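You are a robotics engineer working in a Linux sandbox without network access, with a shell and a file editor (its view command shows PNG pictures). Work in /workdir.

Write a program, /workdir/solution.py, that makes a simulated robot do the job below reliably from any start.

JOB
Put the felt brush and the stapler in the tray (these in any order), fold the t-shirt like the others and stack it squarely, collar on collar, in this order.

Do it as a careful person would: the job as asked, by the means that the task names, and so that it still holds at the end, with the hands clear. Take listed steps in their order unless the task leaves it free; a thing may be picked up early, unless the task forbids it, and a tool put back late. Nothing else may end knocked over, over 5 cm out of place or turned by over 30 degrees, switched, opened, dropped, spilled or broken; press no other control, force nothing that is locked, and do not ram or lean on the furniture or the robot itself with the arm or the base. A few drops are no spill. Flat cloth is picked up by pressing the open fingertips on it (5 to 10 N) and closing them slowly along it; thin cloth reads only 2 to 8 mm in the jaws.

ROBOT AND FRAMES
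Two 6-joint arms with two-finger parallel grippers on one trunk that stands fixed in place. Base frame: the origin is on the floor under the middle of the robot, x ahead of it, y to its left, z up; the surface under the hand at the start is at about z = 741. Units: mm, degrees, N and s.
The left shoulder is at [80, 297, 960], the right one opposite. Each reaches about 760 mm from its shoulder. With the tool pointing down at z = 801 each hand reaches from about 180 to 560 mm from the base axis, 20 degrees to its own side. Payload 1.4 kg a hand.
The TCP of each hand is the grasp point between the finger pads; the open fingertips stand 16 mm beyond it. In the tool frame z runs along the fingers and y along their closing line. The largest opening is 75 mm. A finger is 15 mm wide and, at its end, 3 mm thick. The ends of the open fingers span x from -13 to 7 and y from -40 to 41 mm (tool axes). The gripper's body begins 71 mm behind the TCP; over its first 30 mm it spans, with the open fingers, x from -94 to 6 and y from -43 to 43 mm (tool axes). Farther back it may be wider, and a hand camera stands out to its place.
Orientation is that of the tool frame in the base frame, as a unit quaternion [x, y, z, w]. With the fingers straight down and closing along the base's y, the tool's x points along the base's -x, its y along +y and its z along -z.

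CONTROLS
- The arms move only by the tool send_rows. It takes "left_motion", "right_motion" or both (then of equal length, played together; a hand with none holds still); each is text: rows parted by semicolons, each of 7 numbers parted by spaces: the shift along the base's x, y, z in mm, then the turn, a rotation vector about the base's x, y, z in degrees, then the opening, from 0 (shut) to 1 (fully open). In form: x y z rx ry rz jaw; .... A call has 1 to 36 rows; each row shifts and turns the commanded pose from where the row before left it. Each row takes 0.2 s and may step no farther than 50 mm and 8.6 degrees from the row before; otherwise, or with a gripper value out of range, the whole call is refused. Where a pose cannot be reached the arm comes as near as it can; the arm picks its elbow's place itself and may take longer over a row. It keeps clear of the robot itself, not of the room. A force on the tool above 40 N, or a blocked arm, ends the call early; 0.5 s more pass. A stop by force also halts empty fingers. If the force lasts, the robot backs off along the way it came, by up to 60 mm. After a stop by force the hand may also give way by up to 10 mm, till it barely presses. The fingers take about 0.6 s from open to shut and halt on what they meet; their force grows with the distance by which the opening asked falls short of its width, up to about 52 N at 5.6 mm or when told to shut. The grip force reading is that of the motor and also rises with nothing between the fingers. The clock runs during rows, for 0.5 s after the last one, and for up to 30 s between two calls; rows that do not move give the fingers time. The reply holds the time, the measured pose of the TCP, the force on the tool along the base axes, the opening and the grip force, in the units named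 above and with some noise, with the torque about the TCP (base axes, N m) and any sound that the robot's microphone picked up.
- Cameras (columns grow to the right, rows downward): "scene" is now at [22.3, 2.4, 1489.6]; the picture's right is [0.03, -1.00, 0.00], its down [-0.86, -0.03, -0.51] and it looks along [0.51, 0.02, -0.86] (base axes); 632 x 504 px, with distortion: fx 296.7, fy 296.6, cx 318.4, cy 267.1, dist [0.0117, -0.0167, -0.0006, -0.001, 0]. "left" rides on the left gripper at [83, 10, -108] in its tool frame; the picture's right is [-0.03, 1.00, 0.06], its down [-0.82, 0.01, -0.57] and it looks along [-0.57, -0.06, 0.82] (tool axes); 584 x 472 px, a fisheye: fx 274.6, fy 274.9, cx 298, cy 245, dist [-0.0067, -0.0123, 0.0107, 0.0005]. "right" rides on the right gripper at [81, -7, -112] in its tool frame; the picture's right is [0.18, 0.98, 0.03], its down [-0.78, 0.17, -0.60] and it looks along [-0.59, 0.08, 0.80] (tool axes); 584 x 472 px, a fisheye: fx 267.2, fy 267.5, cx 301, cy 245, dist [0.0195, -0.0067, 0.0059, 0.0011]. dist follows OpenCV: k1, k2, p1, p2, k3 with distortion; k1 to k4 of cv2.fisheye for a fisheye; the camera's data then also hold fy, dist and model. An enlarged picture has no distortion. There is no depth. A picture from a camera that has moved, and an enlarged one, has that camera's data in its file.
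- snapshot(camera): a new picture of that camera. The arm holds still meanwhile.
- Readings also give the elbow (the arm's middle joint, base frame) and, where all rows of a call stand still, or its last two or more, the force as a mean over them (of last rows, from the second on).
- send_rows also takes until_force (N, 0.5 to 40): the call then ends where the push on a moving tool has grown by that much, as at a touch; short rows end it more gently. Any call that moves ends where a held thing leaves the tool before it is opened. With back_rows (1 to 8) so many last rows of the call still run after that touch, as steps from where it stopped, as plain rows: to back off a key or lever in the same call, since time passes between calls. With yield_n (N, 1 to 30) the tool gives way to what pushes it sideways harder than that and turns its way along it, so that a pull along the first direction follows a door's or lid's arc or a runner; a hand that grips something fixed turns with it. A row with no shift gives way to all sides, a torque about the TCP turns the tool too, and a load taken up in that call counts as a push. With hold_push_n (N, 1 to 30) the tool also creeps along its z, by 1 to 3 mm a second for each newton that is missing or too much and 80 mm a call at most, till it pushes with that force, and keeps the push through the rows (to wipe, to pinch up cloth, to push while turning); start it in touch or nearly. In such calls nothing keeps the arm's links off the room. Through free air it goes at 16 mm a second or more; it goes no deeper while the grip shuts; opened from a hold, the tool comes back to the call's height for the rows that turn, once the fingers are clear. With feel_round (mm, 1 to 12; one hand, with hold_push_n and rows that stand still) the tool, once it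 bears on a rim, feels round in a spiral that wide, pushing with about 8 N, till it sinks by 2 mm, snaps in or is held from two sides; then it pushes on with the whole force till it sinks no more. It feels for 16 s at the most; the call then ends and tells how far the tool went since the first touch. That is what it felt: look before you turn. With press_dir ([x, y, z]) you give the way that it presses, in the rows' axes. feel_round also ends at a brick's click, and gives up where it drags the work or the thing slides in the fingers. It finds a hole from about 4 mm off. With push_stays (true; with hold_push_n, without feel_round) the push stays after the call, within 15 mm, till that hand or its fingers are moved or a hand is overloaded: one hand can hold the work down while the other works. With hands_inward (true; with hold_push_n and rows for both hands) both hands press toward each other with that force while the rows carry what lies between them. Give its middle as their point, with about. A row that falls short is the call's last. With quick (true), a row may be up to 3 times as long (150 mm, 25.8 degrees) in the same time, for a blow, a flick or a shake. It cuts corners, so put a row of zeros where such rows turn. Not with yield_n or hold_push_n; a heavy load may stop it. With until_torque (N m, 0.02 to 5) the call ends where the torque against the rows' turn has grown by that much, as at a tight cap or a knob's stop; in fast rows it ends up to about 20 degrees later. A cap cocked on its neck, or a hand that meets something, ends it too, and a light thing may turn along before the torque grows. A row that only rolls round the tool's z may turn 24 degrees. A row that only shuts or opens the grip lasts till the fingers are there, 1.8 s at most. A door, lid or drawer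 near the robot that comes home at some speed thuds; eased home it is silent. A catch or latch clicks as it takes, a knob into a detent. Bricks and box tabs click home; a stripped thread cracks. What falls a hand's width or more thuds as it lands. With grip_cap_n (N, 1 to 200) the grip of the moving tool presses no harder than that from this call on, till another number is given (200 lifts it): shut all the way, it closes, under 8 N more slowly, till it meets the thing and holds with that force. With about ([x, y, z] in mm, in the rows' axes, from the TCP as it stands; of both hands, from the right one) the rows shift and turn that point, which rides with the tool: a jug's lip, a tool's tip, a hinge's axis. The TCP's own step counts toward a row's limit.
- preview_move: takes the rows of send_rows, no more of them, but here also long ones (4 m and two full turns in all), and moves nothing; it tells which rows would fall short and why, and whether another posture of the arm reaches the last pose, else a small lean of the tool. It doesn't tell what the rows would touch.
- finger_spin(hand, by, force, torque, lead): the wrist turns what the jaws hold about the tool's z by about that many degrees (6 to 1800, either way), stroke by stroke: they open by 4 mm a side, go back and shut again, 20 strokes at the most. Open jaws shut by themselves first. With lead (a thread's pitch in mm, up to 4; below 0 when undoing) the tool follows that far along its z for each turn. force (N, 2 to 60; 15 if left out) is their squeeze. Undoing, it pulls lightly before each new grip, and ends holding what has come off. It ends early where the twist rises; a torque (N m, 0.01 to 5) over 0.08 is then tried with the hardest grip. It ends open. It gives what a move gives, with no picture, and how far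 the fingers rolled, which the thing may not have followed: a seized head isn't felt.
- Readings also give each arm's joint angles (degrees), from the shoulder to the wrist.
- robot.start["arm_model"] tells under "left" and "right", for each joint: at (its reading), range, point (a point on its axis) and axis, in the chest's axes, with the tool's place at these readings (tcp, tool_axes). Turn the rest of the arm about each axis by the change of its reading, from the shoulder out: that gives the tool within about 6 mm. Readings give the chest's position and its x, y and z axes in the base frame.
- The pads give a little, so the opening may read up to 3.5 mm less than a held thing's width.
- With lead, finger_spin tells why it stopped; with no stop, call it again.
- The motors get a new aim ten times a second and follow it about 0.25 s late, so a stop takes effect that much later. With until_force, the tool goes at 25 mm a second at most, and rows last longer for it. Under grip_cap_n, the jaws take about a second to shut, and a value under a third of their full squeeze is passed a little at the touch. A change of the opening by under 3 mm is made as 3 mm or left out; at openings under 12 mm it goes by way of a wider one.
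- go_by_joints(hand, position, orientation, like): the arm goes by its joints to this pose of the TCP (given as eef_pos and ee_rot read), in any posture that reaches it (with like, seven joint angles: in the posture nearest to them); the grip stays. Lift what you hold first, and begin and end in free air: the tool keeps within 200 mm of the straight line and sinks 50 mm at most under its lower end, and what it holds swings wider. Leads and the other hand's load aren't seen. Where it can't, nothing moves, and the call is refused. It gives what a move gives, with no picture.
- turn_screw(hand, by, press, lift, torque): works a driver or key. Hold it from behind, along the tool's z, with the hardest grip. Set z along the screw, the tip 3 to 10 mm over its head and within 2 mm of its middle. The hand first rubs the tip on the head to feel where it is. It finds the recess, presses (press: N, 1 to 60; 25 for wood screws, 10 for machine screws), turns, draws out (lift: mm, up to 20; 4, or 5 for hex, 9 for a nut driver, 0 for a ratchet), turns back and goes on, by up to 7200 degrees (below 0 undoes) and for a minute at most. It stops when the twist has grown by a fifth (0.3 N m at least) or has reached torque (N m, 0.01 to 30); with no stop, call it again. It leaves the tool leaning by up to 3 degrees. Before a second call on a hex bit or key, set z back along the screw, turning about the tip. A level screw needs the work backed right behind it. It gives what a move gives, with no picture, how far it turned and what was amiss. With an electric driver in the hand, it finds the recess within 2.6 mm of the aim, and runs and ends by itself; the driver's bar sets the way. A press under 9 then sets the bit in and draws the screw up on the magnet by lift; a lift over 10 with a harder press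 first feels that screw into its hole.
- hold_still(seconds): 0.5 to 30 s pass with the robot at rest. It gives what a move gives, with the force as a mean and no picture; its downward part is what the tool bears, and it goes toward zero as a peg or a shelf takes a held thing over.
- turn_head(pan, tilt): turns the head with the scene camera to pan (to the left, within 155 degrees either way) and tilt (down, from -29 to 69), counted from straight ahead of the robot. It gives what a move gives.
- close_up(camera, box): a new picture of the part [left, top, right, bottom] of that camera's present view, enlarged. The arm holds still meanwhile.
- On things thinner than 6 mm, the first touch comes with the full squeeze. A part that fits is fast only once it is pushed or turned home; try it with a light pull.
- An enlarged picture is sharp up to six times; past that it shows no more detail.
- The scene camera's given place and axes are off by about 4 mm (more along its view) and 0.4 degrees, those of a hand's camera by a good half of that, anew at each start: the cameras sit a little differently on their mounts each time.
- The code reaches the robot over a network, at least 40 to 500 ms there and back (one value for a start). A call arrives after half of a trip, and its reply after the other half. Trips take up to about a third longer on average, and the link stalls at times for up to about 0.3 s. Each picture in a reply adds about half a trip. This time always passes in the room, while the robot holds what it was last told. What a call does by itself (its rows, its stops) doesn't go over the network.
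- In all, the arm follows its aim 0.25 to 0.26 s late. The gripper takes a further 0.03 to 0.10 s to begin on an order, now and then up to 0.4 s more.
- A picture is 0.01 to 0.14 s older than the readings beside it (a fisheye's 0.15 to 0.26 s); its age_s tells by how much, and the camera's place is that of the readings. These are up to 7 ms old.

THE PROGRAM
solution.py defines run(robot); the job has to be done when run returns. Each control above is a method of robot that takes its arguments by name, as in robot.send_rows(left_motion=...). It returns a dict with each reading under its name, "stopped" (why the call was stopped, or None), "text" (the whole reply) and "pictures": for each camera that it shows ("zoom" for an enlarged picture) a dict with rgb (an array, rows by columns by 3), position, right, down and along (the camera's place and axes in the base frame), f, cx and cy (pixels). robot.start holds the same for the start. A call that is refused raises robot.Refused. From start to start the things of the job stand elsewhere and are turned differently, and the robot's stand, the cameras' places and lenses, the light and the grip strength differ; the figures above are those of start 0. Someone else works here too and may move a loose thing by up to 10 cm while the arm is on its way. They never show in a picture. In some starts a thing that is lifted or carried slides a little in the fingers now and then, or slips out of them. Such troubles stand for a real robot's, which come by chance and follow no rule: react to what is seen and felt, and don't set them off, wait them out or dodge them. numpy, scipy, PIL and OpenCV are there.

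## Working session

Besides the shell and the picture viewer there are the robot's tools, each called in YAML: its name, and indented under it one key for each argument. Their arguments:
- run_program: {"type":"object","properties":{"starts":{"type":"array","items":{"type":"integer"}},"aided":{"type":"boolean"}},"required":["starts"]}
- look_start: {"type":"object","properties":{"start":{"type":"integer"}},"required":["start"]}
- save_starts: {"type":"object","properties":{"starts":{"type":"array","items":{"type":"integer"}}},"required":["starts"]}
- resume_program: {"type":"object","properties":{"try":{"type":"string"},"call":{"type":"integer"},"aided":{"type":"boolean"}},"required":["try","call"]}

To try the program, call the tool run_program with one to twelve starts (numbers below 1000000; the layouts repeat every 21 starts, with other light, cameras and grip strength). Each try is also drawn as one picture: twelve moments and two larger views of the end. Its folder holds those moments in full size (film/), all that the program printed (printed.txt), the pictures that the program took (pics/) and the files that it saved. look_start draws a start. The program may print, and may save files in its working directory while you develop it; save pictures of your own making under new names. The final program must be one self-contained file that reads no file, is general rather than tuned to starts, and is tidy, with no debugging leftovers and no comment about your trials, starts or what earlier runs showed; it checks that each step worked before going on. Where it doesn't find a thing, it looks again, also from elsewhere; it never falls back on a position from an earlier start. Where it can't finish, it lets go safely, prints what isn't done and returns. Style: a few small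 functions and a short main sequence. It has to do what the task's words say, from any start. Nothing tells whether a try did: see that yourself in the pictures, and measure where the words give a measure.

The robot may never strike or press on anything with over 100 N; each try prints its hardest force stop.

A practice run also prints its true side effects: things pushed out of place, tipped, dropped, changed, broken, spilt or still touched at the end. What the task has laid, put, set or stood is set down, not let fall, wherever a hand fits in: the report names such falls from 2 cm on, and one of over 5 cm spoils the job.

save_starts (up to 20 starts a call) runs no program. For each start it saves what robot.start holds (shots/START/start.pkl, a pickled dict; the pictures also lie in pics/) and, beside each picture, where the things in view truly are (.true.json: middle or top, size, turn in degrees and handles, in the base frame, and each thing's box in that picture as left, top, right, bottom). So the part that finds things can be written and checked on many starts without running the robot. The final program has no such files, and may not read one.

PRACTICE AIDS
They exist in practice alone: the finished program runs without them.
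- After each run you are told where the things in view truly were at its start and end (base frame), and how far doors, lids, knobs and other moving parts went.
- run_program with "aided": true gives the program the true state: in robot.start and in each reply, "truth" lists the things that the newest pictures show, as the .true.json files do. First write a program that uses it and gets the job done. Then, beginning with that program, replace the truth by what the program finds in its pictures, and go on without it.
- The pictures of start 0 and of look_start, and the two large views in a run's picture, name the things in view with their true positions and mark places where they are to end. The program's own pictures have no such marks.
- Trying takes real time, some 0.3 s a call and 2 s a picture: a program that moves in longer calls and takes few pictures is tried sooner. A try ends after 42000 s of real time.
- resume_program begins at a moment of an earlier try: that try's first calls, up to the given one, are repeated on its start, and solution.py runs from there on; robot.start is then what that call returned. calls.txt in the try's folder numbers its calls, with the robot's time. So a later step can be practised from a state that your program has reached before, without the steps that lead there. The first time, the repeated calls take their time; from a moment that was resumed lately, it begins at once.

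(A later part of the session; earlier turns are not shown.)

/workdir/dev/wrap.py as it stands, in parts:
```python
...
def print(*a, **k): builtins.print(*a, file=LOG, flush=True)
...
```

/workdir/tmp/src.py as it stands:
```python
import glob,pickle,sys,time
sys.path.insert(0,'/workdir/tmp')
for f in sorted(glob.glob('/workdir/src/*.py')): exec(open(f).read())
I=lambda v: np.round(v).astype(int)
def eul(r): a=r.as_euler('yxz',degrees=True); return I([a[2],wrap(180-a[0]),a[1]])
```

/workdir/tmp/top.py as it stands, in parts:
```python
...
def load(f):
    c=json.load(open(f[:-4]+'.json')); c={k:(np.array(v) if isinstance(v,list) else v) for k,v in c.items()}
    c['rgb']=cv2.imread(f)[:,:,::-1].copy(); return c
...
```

```bash
cd /workdir && cat src/5_shirt.py; cat build.sh; ls dev; cat dev/wrap.py; cat dev/s_taut.py
```

```text
# ---------------------------------------------------------------- the shirt
SLANT = 62.0  # heading of shirt and pile for the last fold, at which the hands stand side by side
CROSS_FOLD = 240.0  # from the hem
SIDE_FOLD = 104.0  # from the middle
TAUT = 10.0  # each hand draws outward by this, or the edge between them sags into a pleat


def pinch(arms, z, spots, openings, least):
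    """Press the open fingertips on the cloth at each hand's (place, orientation) and close them till all hold it."""
    if not arms.travel({hand: (at(xy, z + 32), rot) for hand, (xy, rot) in spots.items()}, openings[0]):
        raise Stuck("the hands do not get to the shirt")
    for opening, demand in zip(openings, (1, 1, 1, 0.6)):
        arms.opening.update({hand: opening for hand in spots})
        arms.move({hand: [(at(xy, z + 28), rot), (at(xy, z), rot)] for hand, (xy, rot) in spots.items()}, 15)
        arms.press(spots, 7, z - 25)
        arms.grip(spots, 0, hold_push_n=7, press_dir=[0, 0, -1])
        arms.shift({hand: 40 * UP for hand in spots}, 2)
        spots = {hand: spot for hand, spot in spots.items() if arms.width(hand) < demand * least[hand]}
        if not spots:
            return
        arms.grip(spots, opening)
    raise Stuck("the fingers get no hold of the shirt")


def carry_shirt(arms, paths, step):
    if not arms.move(paths, step, 14) or min(arms.width(hand) for hand in SIDE) < 0.8:
        raise Stuck("the shirt could not be carried to its place")


def let_go(arms):
    arms.grip(SIDE, 21)
    for hand in ("right", "left"):
        arms.move({hand: [(arms.tip(hand) + 45 * UP - arms.rot(hand).apply([0, 0, 20]), arms.rot(hand))]})
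        arms.park([hand])


def fold_in_half(arms, scene, tray, hem):
    """Lift the shirt across its middle and lay it down slanted, beside the tray, with its lower half underneath."""
    across = {hand: 158.0 * side for hand, side in SIDE.items()}
    start, end = at(placed(hem, CROSS_FOLD, 0), hem[2]), np.array([402.0, -190.0, SLANT])
    end[1] += max(local(end, tray.corners())[0].max() + 15, 0) / np.sin(np.radians(SLANT))
    yaw = {hand: max(start[2] - 90, heading(placed(start, 0, v) - BASE[hand]) - 100) for hand, v in across.items()}
    pinch(arms, scene.z, {hand: (placed(start, 0, v), tool(yaw[hand])) for hand, v in across.items()}, (48, 60, 72, 72),
          {"left": 1.3, "right": 1.3})
    ahead = at(placed(end, 295, 0), SLANT)
    line = [(start + (ahead - start) * part, 280 - 20 * part, part) for part in np.linspace(0, 1, 6)]
    line += [(at(placed(end, 55, 0), SLANT), 40, 1), (end, 18, 1)]
    carry_shirt(arms, {hand: [(at(placed(pose, 0, v + TAUT * SIDE[hand]), scene.z + height), tool(yaw[hand] + (SLANT - 90 - yaw[hand]) * part))
                              for pose, height, part in line] for hand, v in across.items()}, 28)
    let_go(arms)
    return at(placed(end, 75, 0), SLANT)


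def find_half(scene, rough):
    """The print's pose on the halved shirt, the shirt's mask, and how far it extends below and above the print."""
    def locate(view):
        chest = find_print(scene.close_up(rough, 190)[0], scene.z + 14, scene.table, rough)
        if chest is None:
            return None
        u, v = local(chest, GRID)
        mask = blobs(cloth_mask(top_view(view[0], scene.z + 8), scene.table) & (abs(u - 45) < 165) & (abs(v) < 290), 0)[0]
        return chest, mask, np.percentile(u[mask & (abs(abs(v) - 80) < 30)], [0.5, 99.5])

    return scene.find("the halved shirt", locate)


def folding_misfit(half, poses):
    """How badly these poses of the pile suit the last fold: it needs both hands, and room beyond the halved shirt."""
    chest, _, (_, far) = half
    x, y, angle = np.moveaxis(poses, -1, 0)
    gap = np.min([local(chest, placed(poses, -PACKET[0] / 2, side * PACKET[1] / 2))[0] for side in (1, -1)], 0) - far
    excess = [np.maximum(420 - 3 * (angle - 56), 390) - x, x - 445, 3 * (56 - angle), 3 * (angle - 72), 30 - gap, y - 340]
    return 2 * (np.maximum(excess, 0) ** 2).sum(0) + np.maximum(y - 250, 0)


def fold_onto_pile(arms, scene, half, pile):
    """Lift the halved shirt along one side fold; lay its other side on the pile, and the rest back over it."""
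    chest, _, (near, far) = half
    along, lean = {"right": near + 22, "left": 442 - PRINT[0]}, {"right": 27, "left": -12}
    pinch(arms, scene.z + 5, {hand: (placed(chest, u, SIDE_FOLD), tool(chest[2], lean[hand])) for hand, u in along.items()},
          (48, 60, 72, 75), {"right": 2.5, "left": 5.0})
    goal = at(placed(pile, 4 - (near + far) / 2, 0), pile[2])
    lifting = [(chest, 40, 110, 0), (chest, 30, 360, 15), (goal, 76, 372, 15)]
    laying = [(goal, -138, 191, 0), (goal, -98, 198, 0), (goal, -42, 153, 8), (goal, 45, 72, 20), (goal, 94, 30, 20)]
    for line in (lifting, laying):
        carry_shirt(arms, {hand: [(at(placed(pose, u - 2 * SIDE[hand], v), scene.z + PILE_TOP + height - 3 * SIDE[hand]),
                                   tool(pose[2], lean[hand], -roll)) for pose, v, height, roll in line] for hand, u in along.items()}, 26)
        arms.rest(2)
    let_go(arms)


def fetch_pile(arms, scene, pile, half):
    def locate(view, angle):
        return find_pile(*view, grown(half[1], 6), angle)

    pile.pose = scene.find("the pile", lambda view: locate(view, pile.pose[2]))
    if pile.slide(arms, scene, lambda poses: folding_misfit(half, poses), locate, distance(half[1]), care=0.05) > 1500:
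        raise Stuck("the pile could not be brought into the reach of both hands")


def return_pile(arms, scene, pile):
    """The new shirt changes the pile's outline, so the pile is followed by the change from where it now appears."""
    nothing, known = np.zeros(GRID.shape[:2], bool), pile.pose
    seen = scene.find("the pile", lambda view: find_pile(*view, nothing, known[2], STACK))
    scene.close_up(known, 200)

    def locate(view, angle):
        stack = find_pile(*view, nothing, angle, STACK)
        return None if stack is None else at(placed(stack, *local(seen, known)), stack[2] + known[2] - seen[2])

    off = pile.slide(arms, scene, pile.displacement, locate, distance(nothing), care=0.25)
    scene.close_up(pile.pose, 200)
    if off > 1500:
        raise Stuck("the pile could not be brought back to its place")


def fold_and_stack(arms, scene):
    tray, hem, stack = scene.find("the tray, the shirt and its pile", find_layout)
    half = find_half(scene, fold_in_half(arms, scene, tray, hem))
    pile = Pile(stack.pose, scene.z)
    fetch_pile(arms, scene, pile, half)
    fold_onto_pile(arms, scene, half, pile.pose)
    return_pile(arms, scene, pile)


def run(robot):
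    arms, scene = Arms(robot), Scene(robot)
    arms.park()
    touch_table(arms, scene)
    pile = scene.find("the tray, the shirt and its pile", find_layout)[2]
    put_in_tray(arms, scene, "the brush", pile)
    put_in_tray(arms, scene, "the stapler", pile)
    fold_and_stack(arms, scene)
#!/bin/bash
# build.sh [stage]  (no argument: final; "all": whole job with logging)
cd /workdir
if [ -z "$1" ]; then cat src/*.py > solution.py
elif [ "$1" = all ]; then cat src/*.py dev/wrap.py > solution.py
else cat src/*.py dev/s_$1.py dev/wrap.py > solution.py; fi
python3 -m py_compile solution.py && wc -l solution.py
arms.py
dbg.py
e1.py
e2.py
e3.py
e4.py
exp.py
fake.py
s_height.py
s_probe.py
s_probe2.py
s_taut.py
s_things.py
see.py
wrap.py


# ================================================================ development wrapper
import time, re, os, builtins, traceback, pickle
T0 = time.time()
START = int(re.search(r'_start(\d+)', os.getcwd()).group(1)) if '_start' in os.getcwd() else -1
LOG = open('log.txt', 'w')
def print(*a, **k): builtins.print(*a, file=LOG, flush=True)
def short(v):
    if isinstance(v, Rot):
        a = v.as_euler('yxz', degrees=True); return 'R(%.0f,%.0f,%.0f)' % (a[2], wrap(180 - a[0]), a[1])
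    if isinstance(v, np.ndarray):
        return '<%s>' % 'x'.join(map(str, v.shape)) if v.size > 12 else '[' + ' '.join('%.1f' % x if abs(x) < 100 else '%.0f' % x for x in v.ravel()) + ']'
    if isinstance(v, dict): return 'cam' if 'rgb' in v else '{' + ', '.join('%s:%s' % (k[0], short(x)) for k, x in v.items()) + '}'
    if isinstance(v, (list, tuple)): return '(' + ', '.join(short(x) for x in v) + ')'
    if isinstance(v, float): return '%.1f' % v
    if isinstance(v, (str, int, bool, np.bool_, type(None))): return str(v)
    return '.'
class Proxy:
    def __init__(s, r): s.r, s.start, s.Refused, s.n, s.pic, s.seen = r, r.start, r.Refused, 0, 0, {}
    def __getattr__(s, name):
        def call(**k):
            if name == 'hold_still' and 'truth' in s.start and s.high:
                for i in range(3):
                    t = [t for t in s.r.snapshot(camera='scene')['truth'] if t['name'] == 't-shirt']; s.n += 2
                    if t: print('   HANG', t[0]['own_corners'][1:3])
                    s.r.hold_still(seconds=0.5)
                s.snapshot(camera='scene')
            s.n += 1
            r = getattr(s.r, name)(**k)
            o = '  #%d t%.1f r%.0f %s' % (s.n, r.get('t', -1), time.time() - T0, name[:5])
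            for h in SIDE:
                if h + '_motion' in k:
                    s.high = r[h + '_eef_pos'][2] > 1000
                    q = Rot.from_quat(r[h + '_ee_rot'])
                    o += ' | %s n%d %s %s F%s w%.1f' % (h[0], k[h + '_motion'].count(';') + 1, short(r[h + '_eef_pos'] + q.apply([0, 0, 16])), short(q), np.round(r[h + '_force']).astype(int), r[h + '_width'])
            if name in ('snapshot', 'close_up'):
                o += ' ' + k['camera']
                for c in r['pictures'].values(): pickle.dump(dict(c, truth=r.get('truth')), open('cam%03d.pkl' % s.n, 'wb'))
                for t in r.get('truth') or []:
                    if 'centre' in t and t['name'] in ('stapler', 'felt brush', 'tray', 'folded t-shirt', 't-shirt'):
                        key = t['name'] + ('%d' % (t['centre'][2] // 1) if 'folded' in t['name'] else '')
                        d = '%s y%.0f%s' % (short(np.array(t['centre'], float)), wrap(t.get('yaw', 0) + (90 if t['name'][0] == 't' or 'fold' in t['name'] else 0)), ' TILT%d' % t['tilt'] if t.get('tilt', 0) > 4 else '')
                        if 'corners' in t: d += ' top%d' % t['top_z']
                        if s.seen.get(key) != d: o += ' [T %s %s]' % (t['name'][:6], d)
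                        s.seen[key] = d
            elif name != 'turn_head':
                extra = [l for l in r['text'].split('\n') if not re.match(r'(t:|left_|right_|chest|head pan|\w+ joints allow)', l)]
                o += ' ' + re.sub(r'stops so far: \d+|out of reach, approached as far as the arm can', '', ' '.join(extra))[:220]
            print(o)
            r = dict(r); r.pop('truth', None)
            return r
        return call
def traced(name, cls=None):
    f = getattr(cls, name) if cls else globals()[name]
    def g(*a, **k):
        t = time.process_time()
        slow = any(isinstance(x, Arms) for x in a)
        if slow: print('>', name, short([x for x in a if short(x) != '.']))
        r = f(*a, **k)
        print('<' if slow else '=', name, short(r), 'cpu%.1f' % (time.process_time() - t))
        return r
    if cls: setattr(cls, name, g)
    else: globals()[name] = g
for _n in 'find_tray find_shirt find_pile find_print find_fingertips fit_brush fit_stapler touch_table plan_grasp seen_offset pick_up set_down carry_thing put_in_tray feel_table fetch_pile return_pile pinch fold_in_half find_half fold_onto_pile'.split() + globals().get('MORE', []):
    if _n in globals(): traced(_n)
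traced('push', Pile); traced('slide', Pile)
_run = globals().get('stage', run)
def run(robot):
    try: _run(Proxy(robot))
    except Exception: print(traceback.format_exc()); builtins.print('EXC', traceback.format_exc().strip().split('\n')[-1])


def stage(robot):
    global TAUT
    TAUT = [6, 11, 16][START // 21 % 3]
    print('TAUT', TAUT)
    _whole(robot)
_whole = run
```

```bash
cd /workdir && cat tmp/seq.py; echo; cat tmp/tv.py; echo; cat tmp/neat.py; echo; cat tmp/pushes.py; ls runs | tail -15
```

```text
"""seq.py what runs... : prints tv specs; what = flat|half|packet"""
import sys,re
out=[]
for r in sys.argv[2:]:
    L=open('/workdir/runs/%s/log.txt'%r).read().split('\n')
    for w in sys.argv[1].split(','):
        key,kind,view={'flat':('> fold_in_half','snaps',':470,20,330'),'half':('< fold_in_half','close',':460,-90,260'),'half2':('< fold_in_half','snaps',':460,-90,300'),'packet':('< fold_onto_pile','close','')}[w]
        try:
            i=next(k for k,l in enumerate(L) if l.startswith(key)); j=next(k for k in range(i,len(L)) if kind in L[k])
            out.append('%s:%s%s'%(r,L[j].split()[0][1:],view))
        except StopIteration: pass
print(' '.join(out))

"""tv.py out cols size  run:call[:x,y,half] ...   top views with truth overlay"""
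import sys,glob,pickle,re
for f in sorted(glob.glob('/workdir/src/*.py')): exec(open(f).read())
from PIL import Image, ImageDraw
def tv(spec,size):
    p=spec.split(':'); d='/workdir/runs/'+p[0]; 
    f=sorted(glob.glob(d+'/cam*.pkl'))[int(p[1])] if int(p[1])<0 else d+'/cam%03d.pkl'%int(p[1])
    cam=pickle.load(open(f,'rb')); T=cam.get('truth') or []
    piles=sorted([t for t in T if t['name']=='folded t-shirt'],key=lambda t:-t['centre'][2]); sh=[t for t in T if t['name']=='t-shirt']
    if len(p)>2: x,y,h=map(float,p[2].split(',')); z=float(p[3]) if len(p)>3 else 752
    else: x,y,z=sh[0]['centre']; h=190
    g=columns(*np.meshgrid(np.linspace(x+h,x-h,size),np.linspace(y+h,y-h,size),indexing='ij'))
    uv=project(cam,at(g,z)).astype(np.float32)
    im=cv2.remap(np.float32(cam['rgb']),uv[...,0],uv[...,1],cv2.INTER_CUBIC); im=(im.clip(0,255)/255)**0.6*255
    I=Image.fromarray(np.uint8(im)); D=ImageDraw.Draw(I)
    P=lambda q:[((y+h-b)/(2*h)*size,(x+h-a)/(2*h)*size) for a,b in cast(cam,np.array(q,float),z)]
    for t in piles[:1]: D.polygon(P(at(Box(np.array([*t['centre'][:2],t['yaw']+90]),244,215,0).corners(),t['centre'][2]+10)),outline=(255,255,0))
    for t in sh:
        for q,c in zip(P(t['own_corners']+[t['neck']]),['red','red','blue','blue','magenta']): D.ellipse([q[0]-2,q[1]-2,q[0]+2,q[1]+2],fill=c)
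    D.text((3,3),spec,fill=(255,0,0)); return I
if __name__=='__main__':
    cols,size=int(sys.argv[2]),int(sys.argv[3]); ims=[tv(s,size) for s in sys.argv[4:]]
    W=Image.new('RGB',(size*cols,size*((len(ims)+cols-1)//cols)))
    for k,i in enumerate(ims): W.paste(i,(size*(k%cols),size*(k//cols)))
    W.save(sys.argv[1])

import sys,glob,pickle
exec(open('/workdir/tmp/src.py').read())
for d in sorted(glob.glob('/workdir/runs/%s*'%sys.argv[1])):
    fs=sorted(glob.glob(d+'/cam*.pkl'))
    if not fs: continue
    T=pickle.load(open(fs[-1],'rb')).get('truth') or []
    piles=sorted([t for t in T if t['name']=='folded t-shirt'],key=lambda t:-t['centre'][2]); sh=[t for t in T if t['name']=='t-shirt']
    if not piles or not sh: continue
    p=np.array([*piles[0]['centre'][:2],wrap(piles[0]['yaw']+90)]); s=sh[0]
    L=lambda q:np.round(np.array(local(p,np.array(q,float))).T).astype(int).tolist()
    print(d[-8:],'c',L(s['centre']),'corners',L(s['corners']),'own',L(s['own_corners']),'neck',L(s['neck']),'top',s['top_z']-piles[0]['centre'][2]-10)
    if len(sys.argv)>2: print(s)

import sys,re,glob
exec(open('/workdir/tmp/src.py').read())
num=lambda s:list(map(float,re.findall(r'-?\d+\.?\d*',s)))
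def pose(l): m=re.search(r'l n\d+ \[(.*?)\] R\((.*?)\) F\[(.*?)\]',l); return np.array(num(m.group(1))+num(m.group(2))+num(m.group(3)))
def pushes(pat):
  for d in sorted(glob.glob('/workdir/runs/%s*'%pat)):
    L=open(d+'/log.txt').read().split('\n'); back=0
    for i,l in enumerate(L):
        if l.startswith('> return_pile'): back=1
        if l.startswith('> push'):
            j=next(k for k in range(i,len(L)) if L[k].startswith('< push')); f=[k for k in range(i,j) if L[k].startswith('< feel')]
            if not f: continue
            f=f[0]; n=next(k for k in range(j,len(L)) if 'snaps' in L[k]); T=pickle.load(open(d+'/cam%03d.pkl'%int(L[n].split()[0][1:]),'rb')).get('truth') or []
            P=[np.array([*t['centre'][:2],wrap(t['yaw']+90)]) for t in sorted([t for t in T if t['name']=='folded t-shirt'],key=lambda t:-t['centre'][2])]
            yield dict(run=d[-3:],back=back,push=num(l),z=num([x for x in L[i:j] if x.startswith('> feel')][0])[0],floor=num(L[f])[0],rows=[pose(x) for x in L[i:j] if ' l n' in x],k=sum(' l n' in x for x in L[i:f]),
                       est=num(L[n+1])[:3],P=P,stop=any('stopped' in x for x in L[i:j]),short=any('short by' in x for x in L[i:j]))
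if __name__=='__main__':
  for p in pushes(sys.argv[1]):
    if len(sys.argv)>2 and p['run'] not in sys.argv[2:]: continue
    t,u,e=p['rows'][p['k']-2:p['k']+1]; P=p['P']
    print(p['run'],'B' if p['back'] else 'O',p['push'],'fl%+.0f end%+.0f Fz%.0f'%(p['floor']-p['z'],e[2]-p['floor'],e[8]),'est',I(p['est']),'top',I(P[0]) if P else '','low',I([*local(P[0],P[1]),P[1][2]-P[0][2]]) if len(P)>1 else '','STOP'*p['stop'])
016_start66
016_start75
016_start87
017_start189
017_start191
017_start198
017_start207
017_start217
017_start218
017_start221
017_start227
017_start234
017_start235
017_start243
017_start251
```

```bash
cd /workdir && R=$(ls runs | grep 017_); python3 tmp/tv.py tmp/a.png 6 300 $(python3 tmp/seq.py flat,half,packet $R)
```

```text
(no output)
```

View /workdir/tmp/a.png

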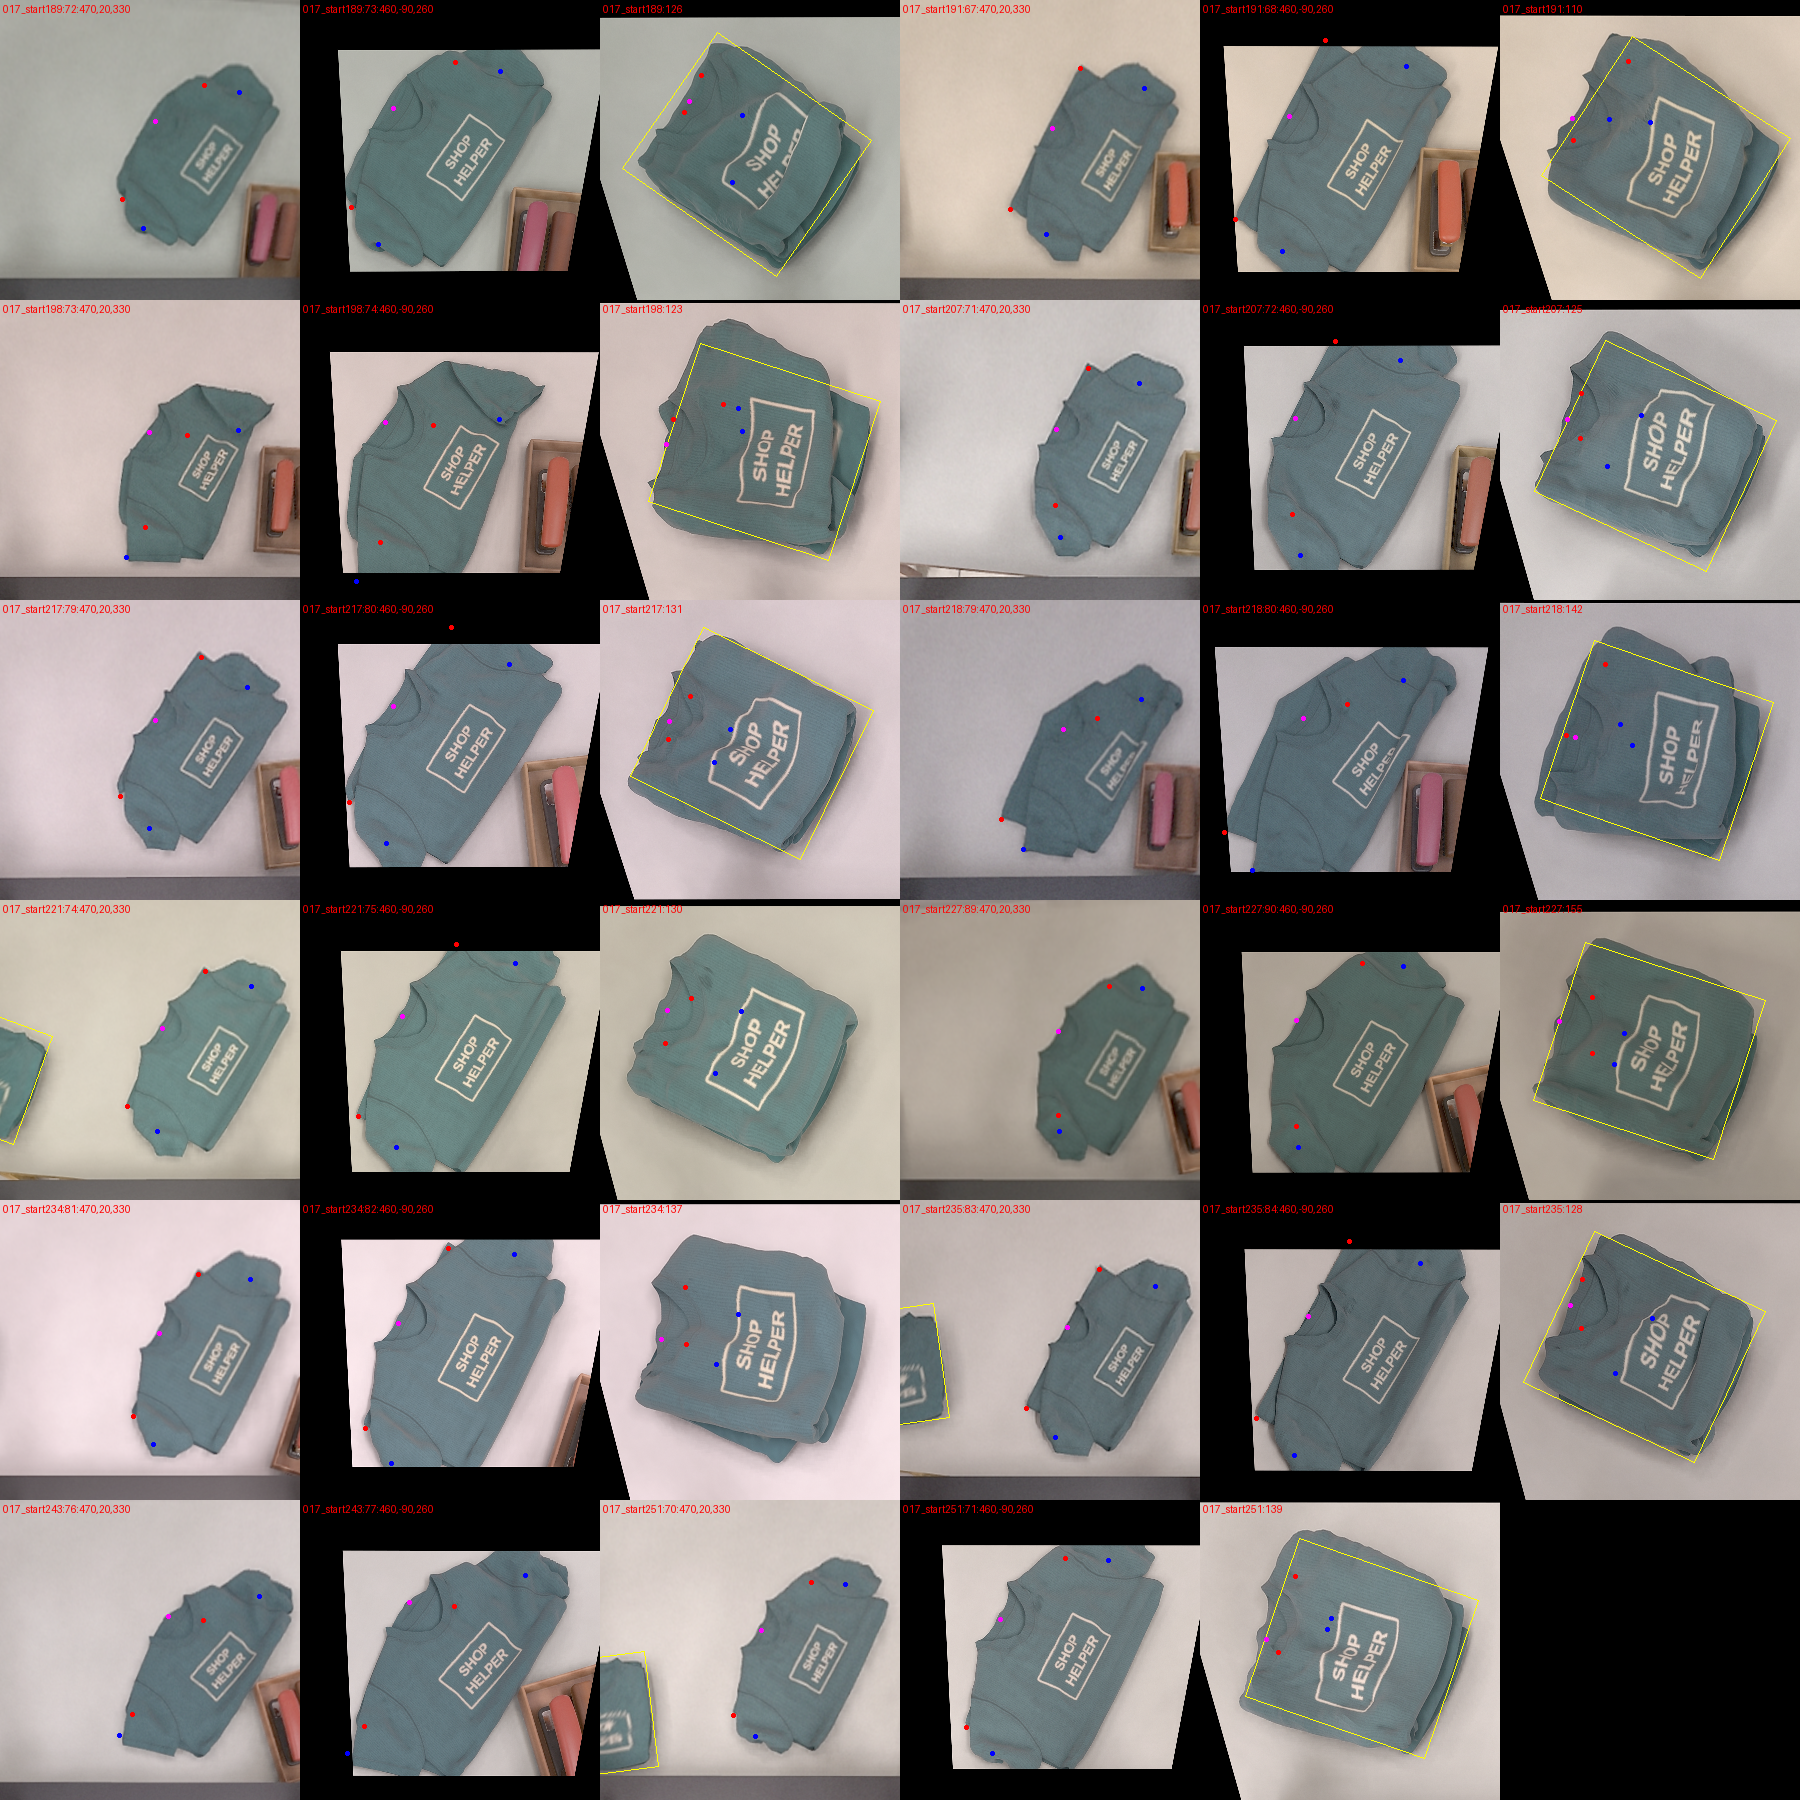

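```bash
cd /workdir && ls runs/017_start227 | grep -v cam; ls runs/017_start227/film; tail -12 runs/017_start227/log.txt | cut -c1-260
```

```text
calls.txt
film
film.png
log.txt
pics
printed.txt
solution.py
00_0s.png
01_36s.png
02_61s.png
03_96s.png
04_131s.png
05_154s.png
06_207s.png
07_265s.png
08_306s.png
09_337s.png
10_387s.png
11_407s.png
  #180 t396.9 r2642 send_ | l n3 [520 434 737] R(-12,0,-0) F[ 0 -1  3] w74.8 
  #181 t398.1 r2643 send_ | l n2 [517 434 743] R(-12,-1,-1) F[ 6  2 -3] w75.0 
< feel_table 737.1 cpu0.0
  #182 t401.2 r2711 send_ | l n12 [395 481 745] R(-1,-14,1) F[ 5  2 -2] w75.0 
  #183 t402.3 r2742 send_ | l n2 [416 481 758] R(-1,-15,0) F[-6 -2  1] w75.0 
  #184 t406.2 r2826 send_ | l n16 [170 560 942] R(60,-0,0) F[-2 -2 -2] w45.0 
< push None cpu0.1
  #185 t-1.0 r2830 snaps scene [T t-shir [261 471 788] y90 top825] [T folded [268 467 766] y-1] [T folded [274 453 745] y-4]
= find_pile [263 469 -4.2] cpu0.1
< slide 79.0 cpu2.2
  #186 t-1.0 r2838 close scene
< return_pile None cpu2.3
```

```bash
cd /workdir && python3 -c "
from PIL import Image
im=Image.open('runs/017_start227/film.png'); print(im.size)
w,h=im.size
im.crop((0,int(h*0.55),w,h)).save('tmp/a.png')"; cat runs/017_start227/printed.txt; python3 - <<'E'
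import pickle,glob
T=pickle.load(open(sorted(glob.glob('/workdir/runs/017_start227/cam*.pkl'))[-2],'rb'))['truth']
for t in T: print({k:v for k,v in t.items() if k!='box'})
E
```

```text
(1280, 1000)
{'name': 'felt brush', 'centre': [333.0, -335.0, 756.0], 'size': [113.0, 36.0, 32.0], 'yaw': 9.0, 'tilt': 0, 'foot_top_z': [740.0, 772.0]}
{'name': 'tray', 'top': [321.0, -313.0, 740.0], 'size': [121.0, 203.0], 'yaw': 102.0}
{'name': 'stapler', 'centre': [320.0, -289.0, 755.0], 'size': [146.0, 37.0, 31.0], 'yaw': -164.0, 'tilt': 0, 'foot_top_z': [740.0, 771.0]}
{'name': 't-shirt', 'centre': [261.0, 471.0, 788.0], 'corners': [[168.0, 374.0, 796.0], [373.0, 350.0, 784.0], [383.0, 571.0, 790.0], [150.0, 573.0, 803.0]], 'top_z': 825.0, 'own_corners': [[336.0, 493.0, 778.0], [355.0, 424.0, 778.0], [304.0, 497.0, 777.0], [301.0, 457.0, 783.0]], 'lies_open': 0.3, 'neck': [391.0, 464.0, 775.0]}
{'name': 'folded t-shirt', 'centre': [268.0, 467.0, 766.0], 'size': [215.0, 244.0, 21.0], 'yaw': -91.0, 'tilt': 0, 'foot_top_z': [756.0, 776.0]}
{'name': 'folded t-shirt', 'centre': [274.0, 453.0, 745.0], 'size': [215.0, 244.0, 21.0], 'yaw': -94.0, 'tilt': 0, 'foot_top_z': [733.0, 757.0]}
{'name': 'stapler arm', 'centre': [318.0, -290.0, 780.0], 'handles': [[357.0, -279.0, 794.0]], 'moves': 'turns', 'axis': [-0.27, 0.96, 0.0], 'pivot': [264.0, -305.0, 763.0], 'now': -0.0, 'shut_open': [0.0, 9.0]}
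{'name': 'tray', 'centre': [321.0, -313.0, 749.0], 'size': [135.0, 217.0, 29.0], 'yaw': -78.0, 'tilt': 0, 'foot_top_z': [735.0, 763.0]}
```

View /workdir/tmp/a.png

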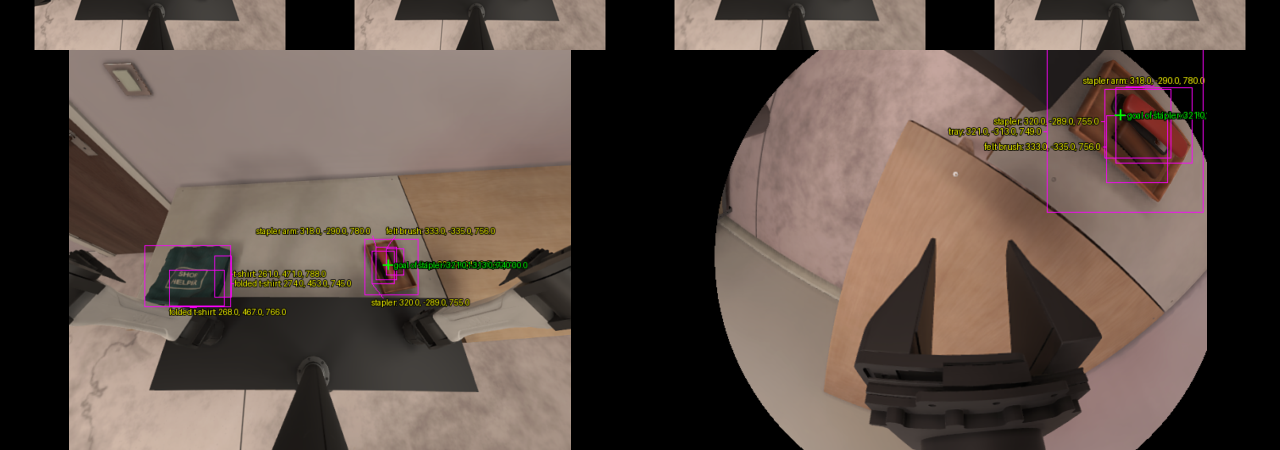

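```bash
cd /workdir && python3 tmp/neat.py 017 | cut -c1-230; for r in runs/017_*; do echo -n "$r "; grep -o 'T t-shir [^]]*] y[-0-9]* top[0-9]*' $r/log.txt | grep -o 'top[0-9]*' | uniq | tr '\n' ' '; echo; done
```

```text
start189 c [-11, -2] corners [[-117, 87], [-93, -92], [113, -104], [107, 89]] own [[96, 1], [105, -51], [-6, 37], [14, -30]] neck [96, -9] top 59.0
start191 c [13, 7] corners [[-118, 91], [-79, -78], [137, -95], [109, 121]] own [[111, 48], [128, -83], [86, 0], [32, -21]] neck [123, 24] top 42.0
start198 c [11, 10] corners [[-128, 83], [-47, -107], [172, -22], [91, 134]] own [[68, -39], [150, -19], [45, -39], [33, -14]] neck [120, 34] top 46.0
start207 c [3, 2] corners [[-108, -79], [109, -115], [110, 107], [-121, 84]] own [[97, 21], [121, -34], [52, 39], [28, -32]] neck [120, 7] top 37.0
start217 c [-10, 15] corners [[-120, -84], [103, -86], [95, 123], [-112, 111]] own [[98, 44], [96, -18], [31, 46], [27, 0]] neck [106, 24] top 40.0
start218 c [0, 10] corners [[-122, 89], [-70, -111], [135, -95], [110, 131]] own [[114, 23], [128, -101], [31, 7], [50, -10]] neck [98, 25] top 47.0
start221 c [-16, 4] corners [[-129, -87], [96, -108], [93, 111], [-129, 98]] own [[91, 43], [88, -24], [16, 46], [17, -36]] neck [107, 3] top 46.0
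start227 c [-7, 4] corners [[-98, -95], [107, -115], [113, 106], [-120, 104]] own [[68, 27], [88, -41], [35, 31], [33, -9]] neck [123, -1] top 49.0
start234 c [13, 9] corners [[-103, 108], [-81, -79], [130, -102], [127, 120]] own [[99, 18], [122, -53], [55, 33], [43, -35]] neck [136, 16] top 48.0
start235 c [-16, 6] corners [[-121, 107], [-123, -69], [105, -98], [99, 102]] own [[84, 15], [108, -43], [18, 48], [1, -33]] neck [101, -2] top 46.0
start243 c [-404, -288] corners [[-515, -117], [-478, -514], [-353, -501], [-354, -39]] own [[-342, -104], [-351, -365], [-421, -480], [-345, -48]] neck [-287, -319] top -9.0
start251 c [6, 13] corners [[-111, 114], [-98, -72], [109, -102], [116, 127]] own [[98, 41], [110, -59], [49, -8], [42, -18]] neck [124, 26] top 45.0
runs/017_start189 top765 top772 top1160 top838 top839 top838 top837 top838 
runs/017_start191 top776 top781 top1209 top831 
runs/017_start198 top757 top765 top1179 top820 
runs/017_start207 top780 top779 top776 top1172 top824 top823 
runs/017_start217 top802 top781 top771 top1173 top827 
runs/017_start218 top769 top766 top1190 top820 
runs/017_start221 top761 top756 top1156 top822 top821 
runs/017_start227 top767 top765 top761 top1170 top826 top825 
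runs/017_start234 top755 top756 top782 top1188 top838 top837 
runs/017_start235 top765 top1164 top824 
runs/017_start243 top763 top764 top773 
runs/017_start251 top760 top759 top770 top1187 top828 top829 top828 
```

```bash
cd /workdir && cat tmp/ed.py; python3 tmp/pushes.py 017 | cut -c1-150 | head -70; cat tmp/lay.py | head -20
```

```text
def sub(f,a,b):
    f='/workdir/src/'+f; s=open(f).read(); assert s.count(a)==1,(f,a,s.count(a)); open(f,'w').write(s.replace(a,b))
def between(f,a,b,new):
    f='/workdir/src/'+f; s=open(f).read(); i=s.index(a); j=s.index(b,i+1) if b else len(s); open(f,'w').write(s[:i]+new+s[j:])
189 O [270.0, 0.3] fl+2 end+13 Fz13 est [421 371  58] top [417 367  61] low [ 8  7 -3] 
189 O [180.0, 0.2] fl+4 end+16 Fz0 est [408 352  59] top [405 349  61] low [ 7  6 -3] 
189 O [270.0, 0.0] fl+6 end+9 Fz3 est [439 334  54] top [435 330  55] low [ 8  4 -3] 
189 B [90.0, -0.2] fl+3 end+14 Fz2 est [361 449  17] top [355 468  18] low [ 12 -61   9] 
189 B [90.0, -0.1] fl+13 end+8 Fz0 est [356 488  10] top [350 531   2] low [  30 -114   24] 
189 B [90.0, -0.1] fl+15 end+8 Fz-2 est [356 490   9] top [350 534   1] low [  32 -117   25] 
189 B [90.0, 0.0] fl+15 end+8 Fz0 est [364 488 101] top [349 535   2] low [  31 -118   24] 
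189 B [180.0, -0.4] fl+24 end+18 Fz0 est [365 483  99] top [349 535   2] low [  31 -118   24] 
189 B [180.0, -0.4] fl+25 end+20 Fz0 est [365 480  99] top [349 535   2] low [  31 -118   24] 
189 B [90.0, -0.4] fl+23 end+22 Fz1 est [365 480  99] top [349 535   2] low [  31 -118   24] 
189 B [90.0, -0.4] fl+23 end+20 Fz-1 est [365 480  99] top [349 535   2] low [  31 -118   24] 
189 B [90.0, -0.4] fl+22 end+14 Fz-1 est [365 480  99] top [349 535   2] low [  31 -118   24] 
189 B [90.0, -0.4] fl+23 end+22 Fz-1 est [365 480  99] top [349 535   2] low [  31 -118   24] 
191 O [270.0, 0.3] fl+2 end+8 Fz3 est [414 339  55] top [412 344  57] low [ 8  5 -2] 
191 B [90.0, -0.3] fl+0 end+12 Fz0 est [368 463   5] top [356 459   4] low [13 -1  0] 
191 B [180.0, 0.4] fl-1 end+10 Fz-1 est [358 466   8] top [345 462   9] low [14  1  0] 
198 O [270.0, 0.1] fl+6 end+8 Fz0 est [473 372  36] top [475 376  38] low [ 9  3 -3] 
198 O [180.0, 0.4] fl-2 end+9 Fz-2 est [442 319  72] top [439 322  72] low [10  2 -2] 
198 B [0.0, -0.2] fl-2 end+9 Fz0 est [479 394  49] top [474 391  58] low [-1  4 -3] 
198 B [90.0, -0.2] fl+0 end+11 Fz2 est [412 508  15] top [414 509  15] low [ 3 -2  0] 
207 O [270.0, 0.2] fl+4 end+7 Fz1 est [500 307  17] top  low  
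207 O [90.0, 0.4] fl+3 end+13 Fz0 est [480 343  36] top [479 344  39] low [ 7 -7 -4] 
207 O [180.0, 0.3] fl+2 end+6 Fz-2 est [424 274  64] top [420 274  65] low [ 9 -8 -4] 
207 B [90.0, -0.4] fl+2 end+13 Fz5 est [386 419 -13] top [378 413 -15] low [ 10 -16  -4] 
207 B [0.0, -0.3] fl+4 end+7 Fz2 est [446 393 -29] top [440 386 -33] low [ 4 -7 -1] 
207 B [90.0, 0.1] fl-1 end+20 Fz5 est [496 486 -17] top [489 480 -19] low [  8 -16  -1] 
217 O [270.0, 0.2] fl+0 end+10 Fz-1 est [420 363  48] top [422 358  50] low [ 7  4 -2] 
217 O [180.0, 0.4] fl+3 end+17 Fz2 est [408 336  63] top [408 330  64] low [14  6 -6] 
217 B [90.0, -0.4] fl+2 end+24 Fz11 est [341 431  23] top [349 420  21] low [ 14 -14   2] 
217 B [180.0, -0.4] fl+0 end+16 Fz2 est [346 384  84] top [346 364 -11] low [17  3 14] 
218 O [270.0, 0.3] fl+1 end+14 Fz1 est [427 430  57] top [429 437  59] low [ 8 10 -3] 
218 O [270.0, 0.0] fl-4 end+10 Fz1 est [470 401  55] top [472 407  57] low [ 8 10 -3] 
218 O [180.0, 0.1] fl-4 end+17 Fz0 est [442 319  69] top [442 324  71] low [ 9  3 -3] 
218 B [90.0, -0.4] fl-0 end+10 Fz-1 est [377 415   8] top [374 413   9] low [11  0  1] 
218 B [90.0, 0.0] fl-1 end+16 Fz5 est [380 561   2] top [378 562   1] low [ 12 -11  -1] 
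221 O [270.0, 0.4] fl+1 end+10 Fz-2 est [414 252  29] top [418 252  32] low [ 8  4 -2] 
221 O [0.0, 0.4] fl+5 end+9 Fz2 est [470 290  53] top [473 291  53] low [ 7  6 -3] 
221 O [180.0, 0.2] fl+2 end+6 Fz-2 est [452 255  62] top  low  
221 B [180.0, -0.3] fl+2 end+8 Fz0 est [436 225  54] top  low  
221 B [90.0, -0.4] fl+3 end+18 Fz7 est [404 383 -18] top [412 371 -18] low [  8 -11   0] 
227 O [270.0, 0.4] fl+2 end+10 Fz3 est [276 402  35] top [282 406  38] low [ 9  4 -3] 
227 O [270.0, 0.0] fl-2 end+10 Fz1 est [382 262  34] top [385 266  35] low [10  2 -3] 
227 O [0.0, 0.4] fl-0 end+9 Fz1 est [424 308  48] top [429 314  52] low [ 3  2 -6] 
227 O [180.0, 0.4] fl-2 end+9 Fz-1 est [409 280  68] top [411 286  72] low [ 4  5 -6] 
227 B [90.0, -0.3] fl-2 end+13 Fz1 est [349 394   8] top [352 393  16] low [ 9 -2 -3] 
227 B [90.0, -0.3] fl-2 end+8 Fz-1 est [361 457 -14] top [363 450  -9] low [  6 -11  -3] 
227 B [180.0, 0.1] fl-0 end+8 Fz-2 est [263 469  -4] top [268 467  -1] low [  6 -14  -3] 
234 O [270.0, 0.3] fl+2 end+13 Fz-1 est [473 360  48] top [482 366  50] low [ 7 15 -1] 
234 O [180.0, 0.2] fl+0 end+26 Fz3 est [461 313  73] top [463 304  74] low [ 41  15 -13] 
234 O [180.0, -0.1] fl+2 end+13 Fz-1 est [449 230  73] top  low  
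234 B [0.0, -0.4] fl+6 end+6 Fz-3 est [473 298  56] top  low  
234 B [90.0, -0.4] fl+2 end+7 Fz2 est [435 430 -13] top [425 431  -9] low [  6 -12  -3] 
234 B [180.0, -0.1] fl-1 end+10 Fz-2 est [429 433 -14] top [421 433 -10] low [  8 -13  -2] 
234 B [90.0, 0.2] fl+2 end+15 Fz6 est [434 464  -5] top [427 464  -2] low [10 -8 -3] 
235 O [270.0, 0.4] fl+4 end+8 Fz-1 est [457 282  45] top [456 286  47] low [ 8  6 -3] 
235 O [180.0, 0.4] fl+1 end+9 Fz1 est [440 254  64] top [438 258  65] low [ 9  3 -3] 
235 B [0.0, -0.4] fl-4 end+6 Fz0 est [460 295  48] top [462 298  50] low [6 7 0] 
235 B [90.0, -0.4] fl-0 end+22 Fz4 est [432 367  14] top [440 369  14] low [ 4 -8  5] 
235 B [180.0, -0.3] fl+2 end+22 Fz2 est [425 367  13] top [431 368  12] low [ 7 -9  5] 
243 O [270.0, 0.3] fl+8 end+16 Fz-1 est [411 456 118] top [441 399  55] low [ 74 116 -48] 
243 O [180.0, -0.4] fl+23 end+23 Fz1 est [411 456 123] top [441 399  55] low [ 74 116 -48] 
243 O [180.0, -0.4] fl+23 end+21 Fz0 est [411 456 118] top [441 399  55] low [ 74 116 -48] 
243 O [180.0, -0.4] fl+24 end+25 Fz1 est [411 456 123] top [441 398  55] low [ 74 117 -48] 
243 O [180.0, -0.4] fl+23 end+24 Fz0 est [411 456 123] top [441 398  55] low [ 74 117 -48] 
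243 O [180.0, -0.4] fl+23 end+26 Fz0 est [411 456 123] top [441 398  55] low [ 74 118 -48] 
243 O [180.0, -0.4] fl+23 end+27 Fz1 est [411 456 118] top [441 398  55] low [ 74 118 -48] 
243 O [180.0, -0.4] fl+23 end+24 Fz0 est [411 456 123] top [441 398  55] low [ 74 118 -48] 
243 O [180.0, -0.4] fl+23 end+26 Fz0 est [411 456 123] top [441 398  55] low [ 74 117 -48] 
243 O [180.0, -0.4] fl+22 end+21 Fz1 est [411 456 123] top [441 398  55] low [ 74 117 -48] 
251 O [90.0, 0.4] fl-0 end+14 Fz2 est [308 355  17] top [308 356  21] low [12  6 -4] 
import json,numpy as np,glob
def layout(L):
    D={}
    for s in (L,L+21):
      for f in glob.glob(f'/workdir/shots/{s}/pics/000_*.true.json'):
        for t in json.load(open(f))['things']:
            if 'centre' not in t: continue
            k=t['name']
            if k=='folded t-shirt':
                D.setdefault('piles',[]).append(t); continue
            D.setdefault(k,t)
    if 'piles' in D: D['pile']=min(D['piles'],key=lambda t:t['centre'][0])
    return D
if __name__=='__main__':
  for L in range(21):
    D=layout(L); o=[L]
    for k,b in (('stapler',300),('felt brush',-300)):
        if k not in D: o.append('-');continue
        t=D[k]; q=np.array(t['centre'][:2])-[60,b]
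        o+=[k[:2],np.int32(t['centre'][:2]),'r',int(np.linalg.norm(q)),'off',int((t['yaw']-np.degrees(np.arctan2(q[1],q[0]))+90)%180-90),t['tilt']]
```

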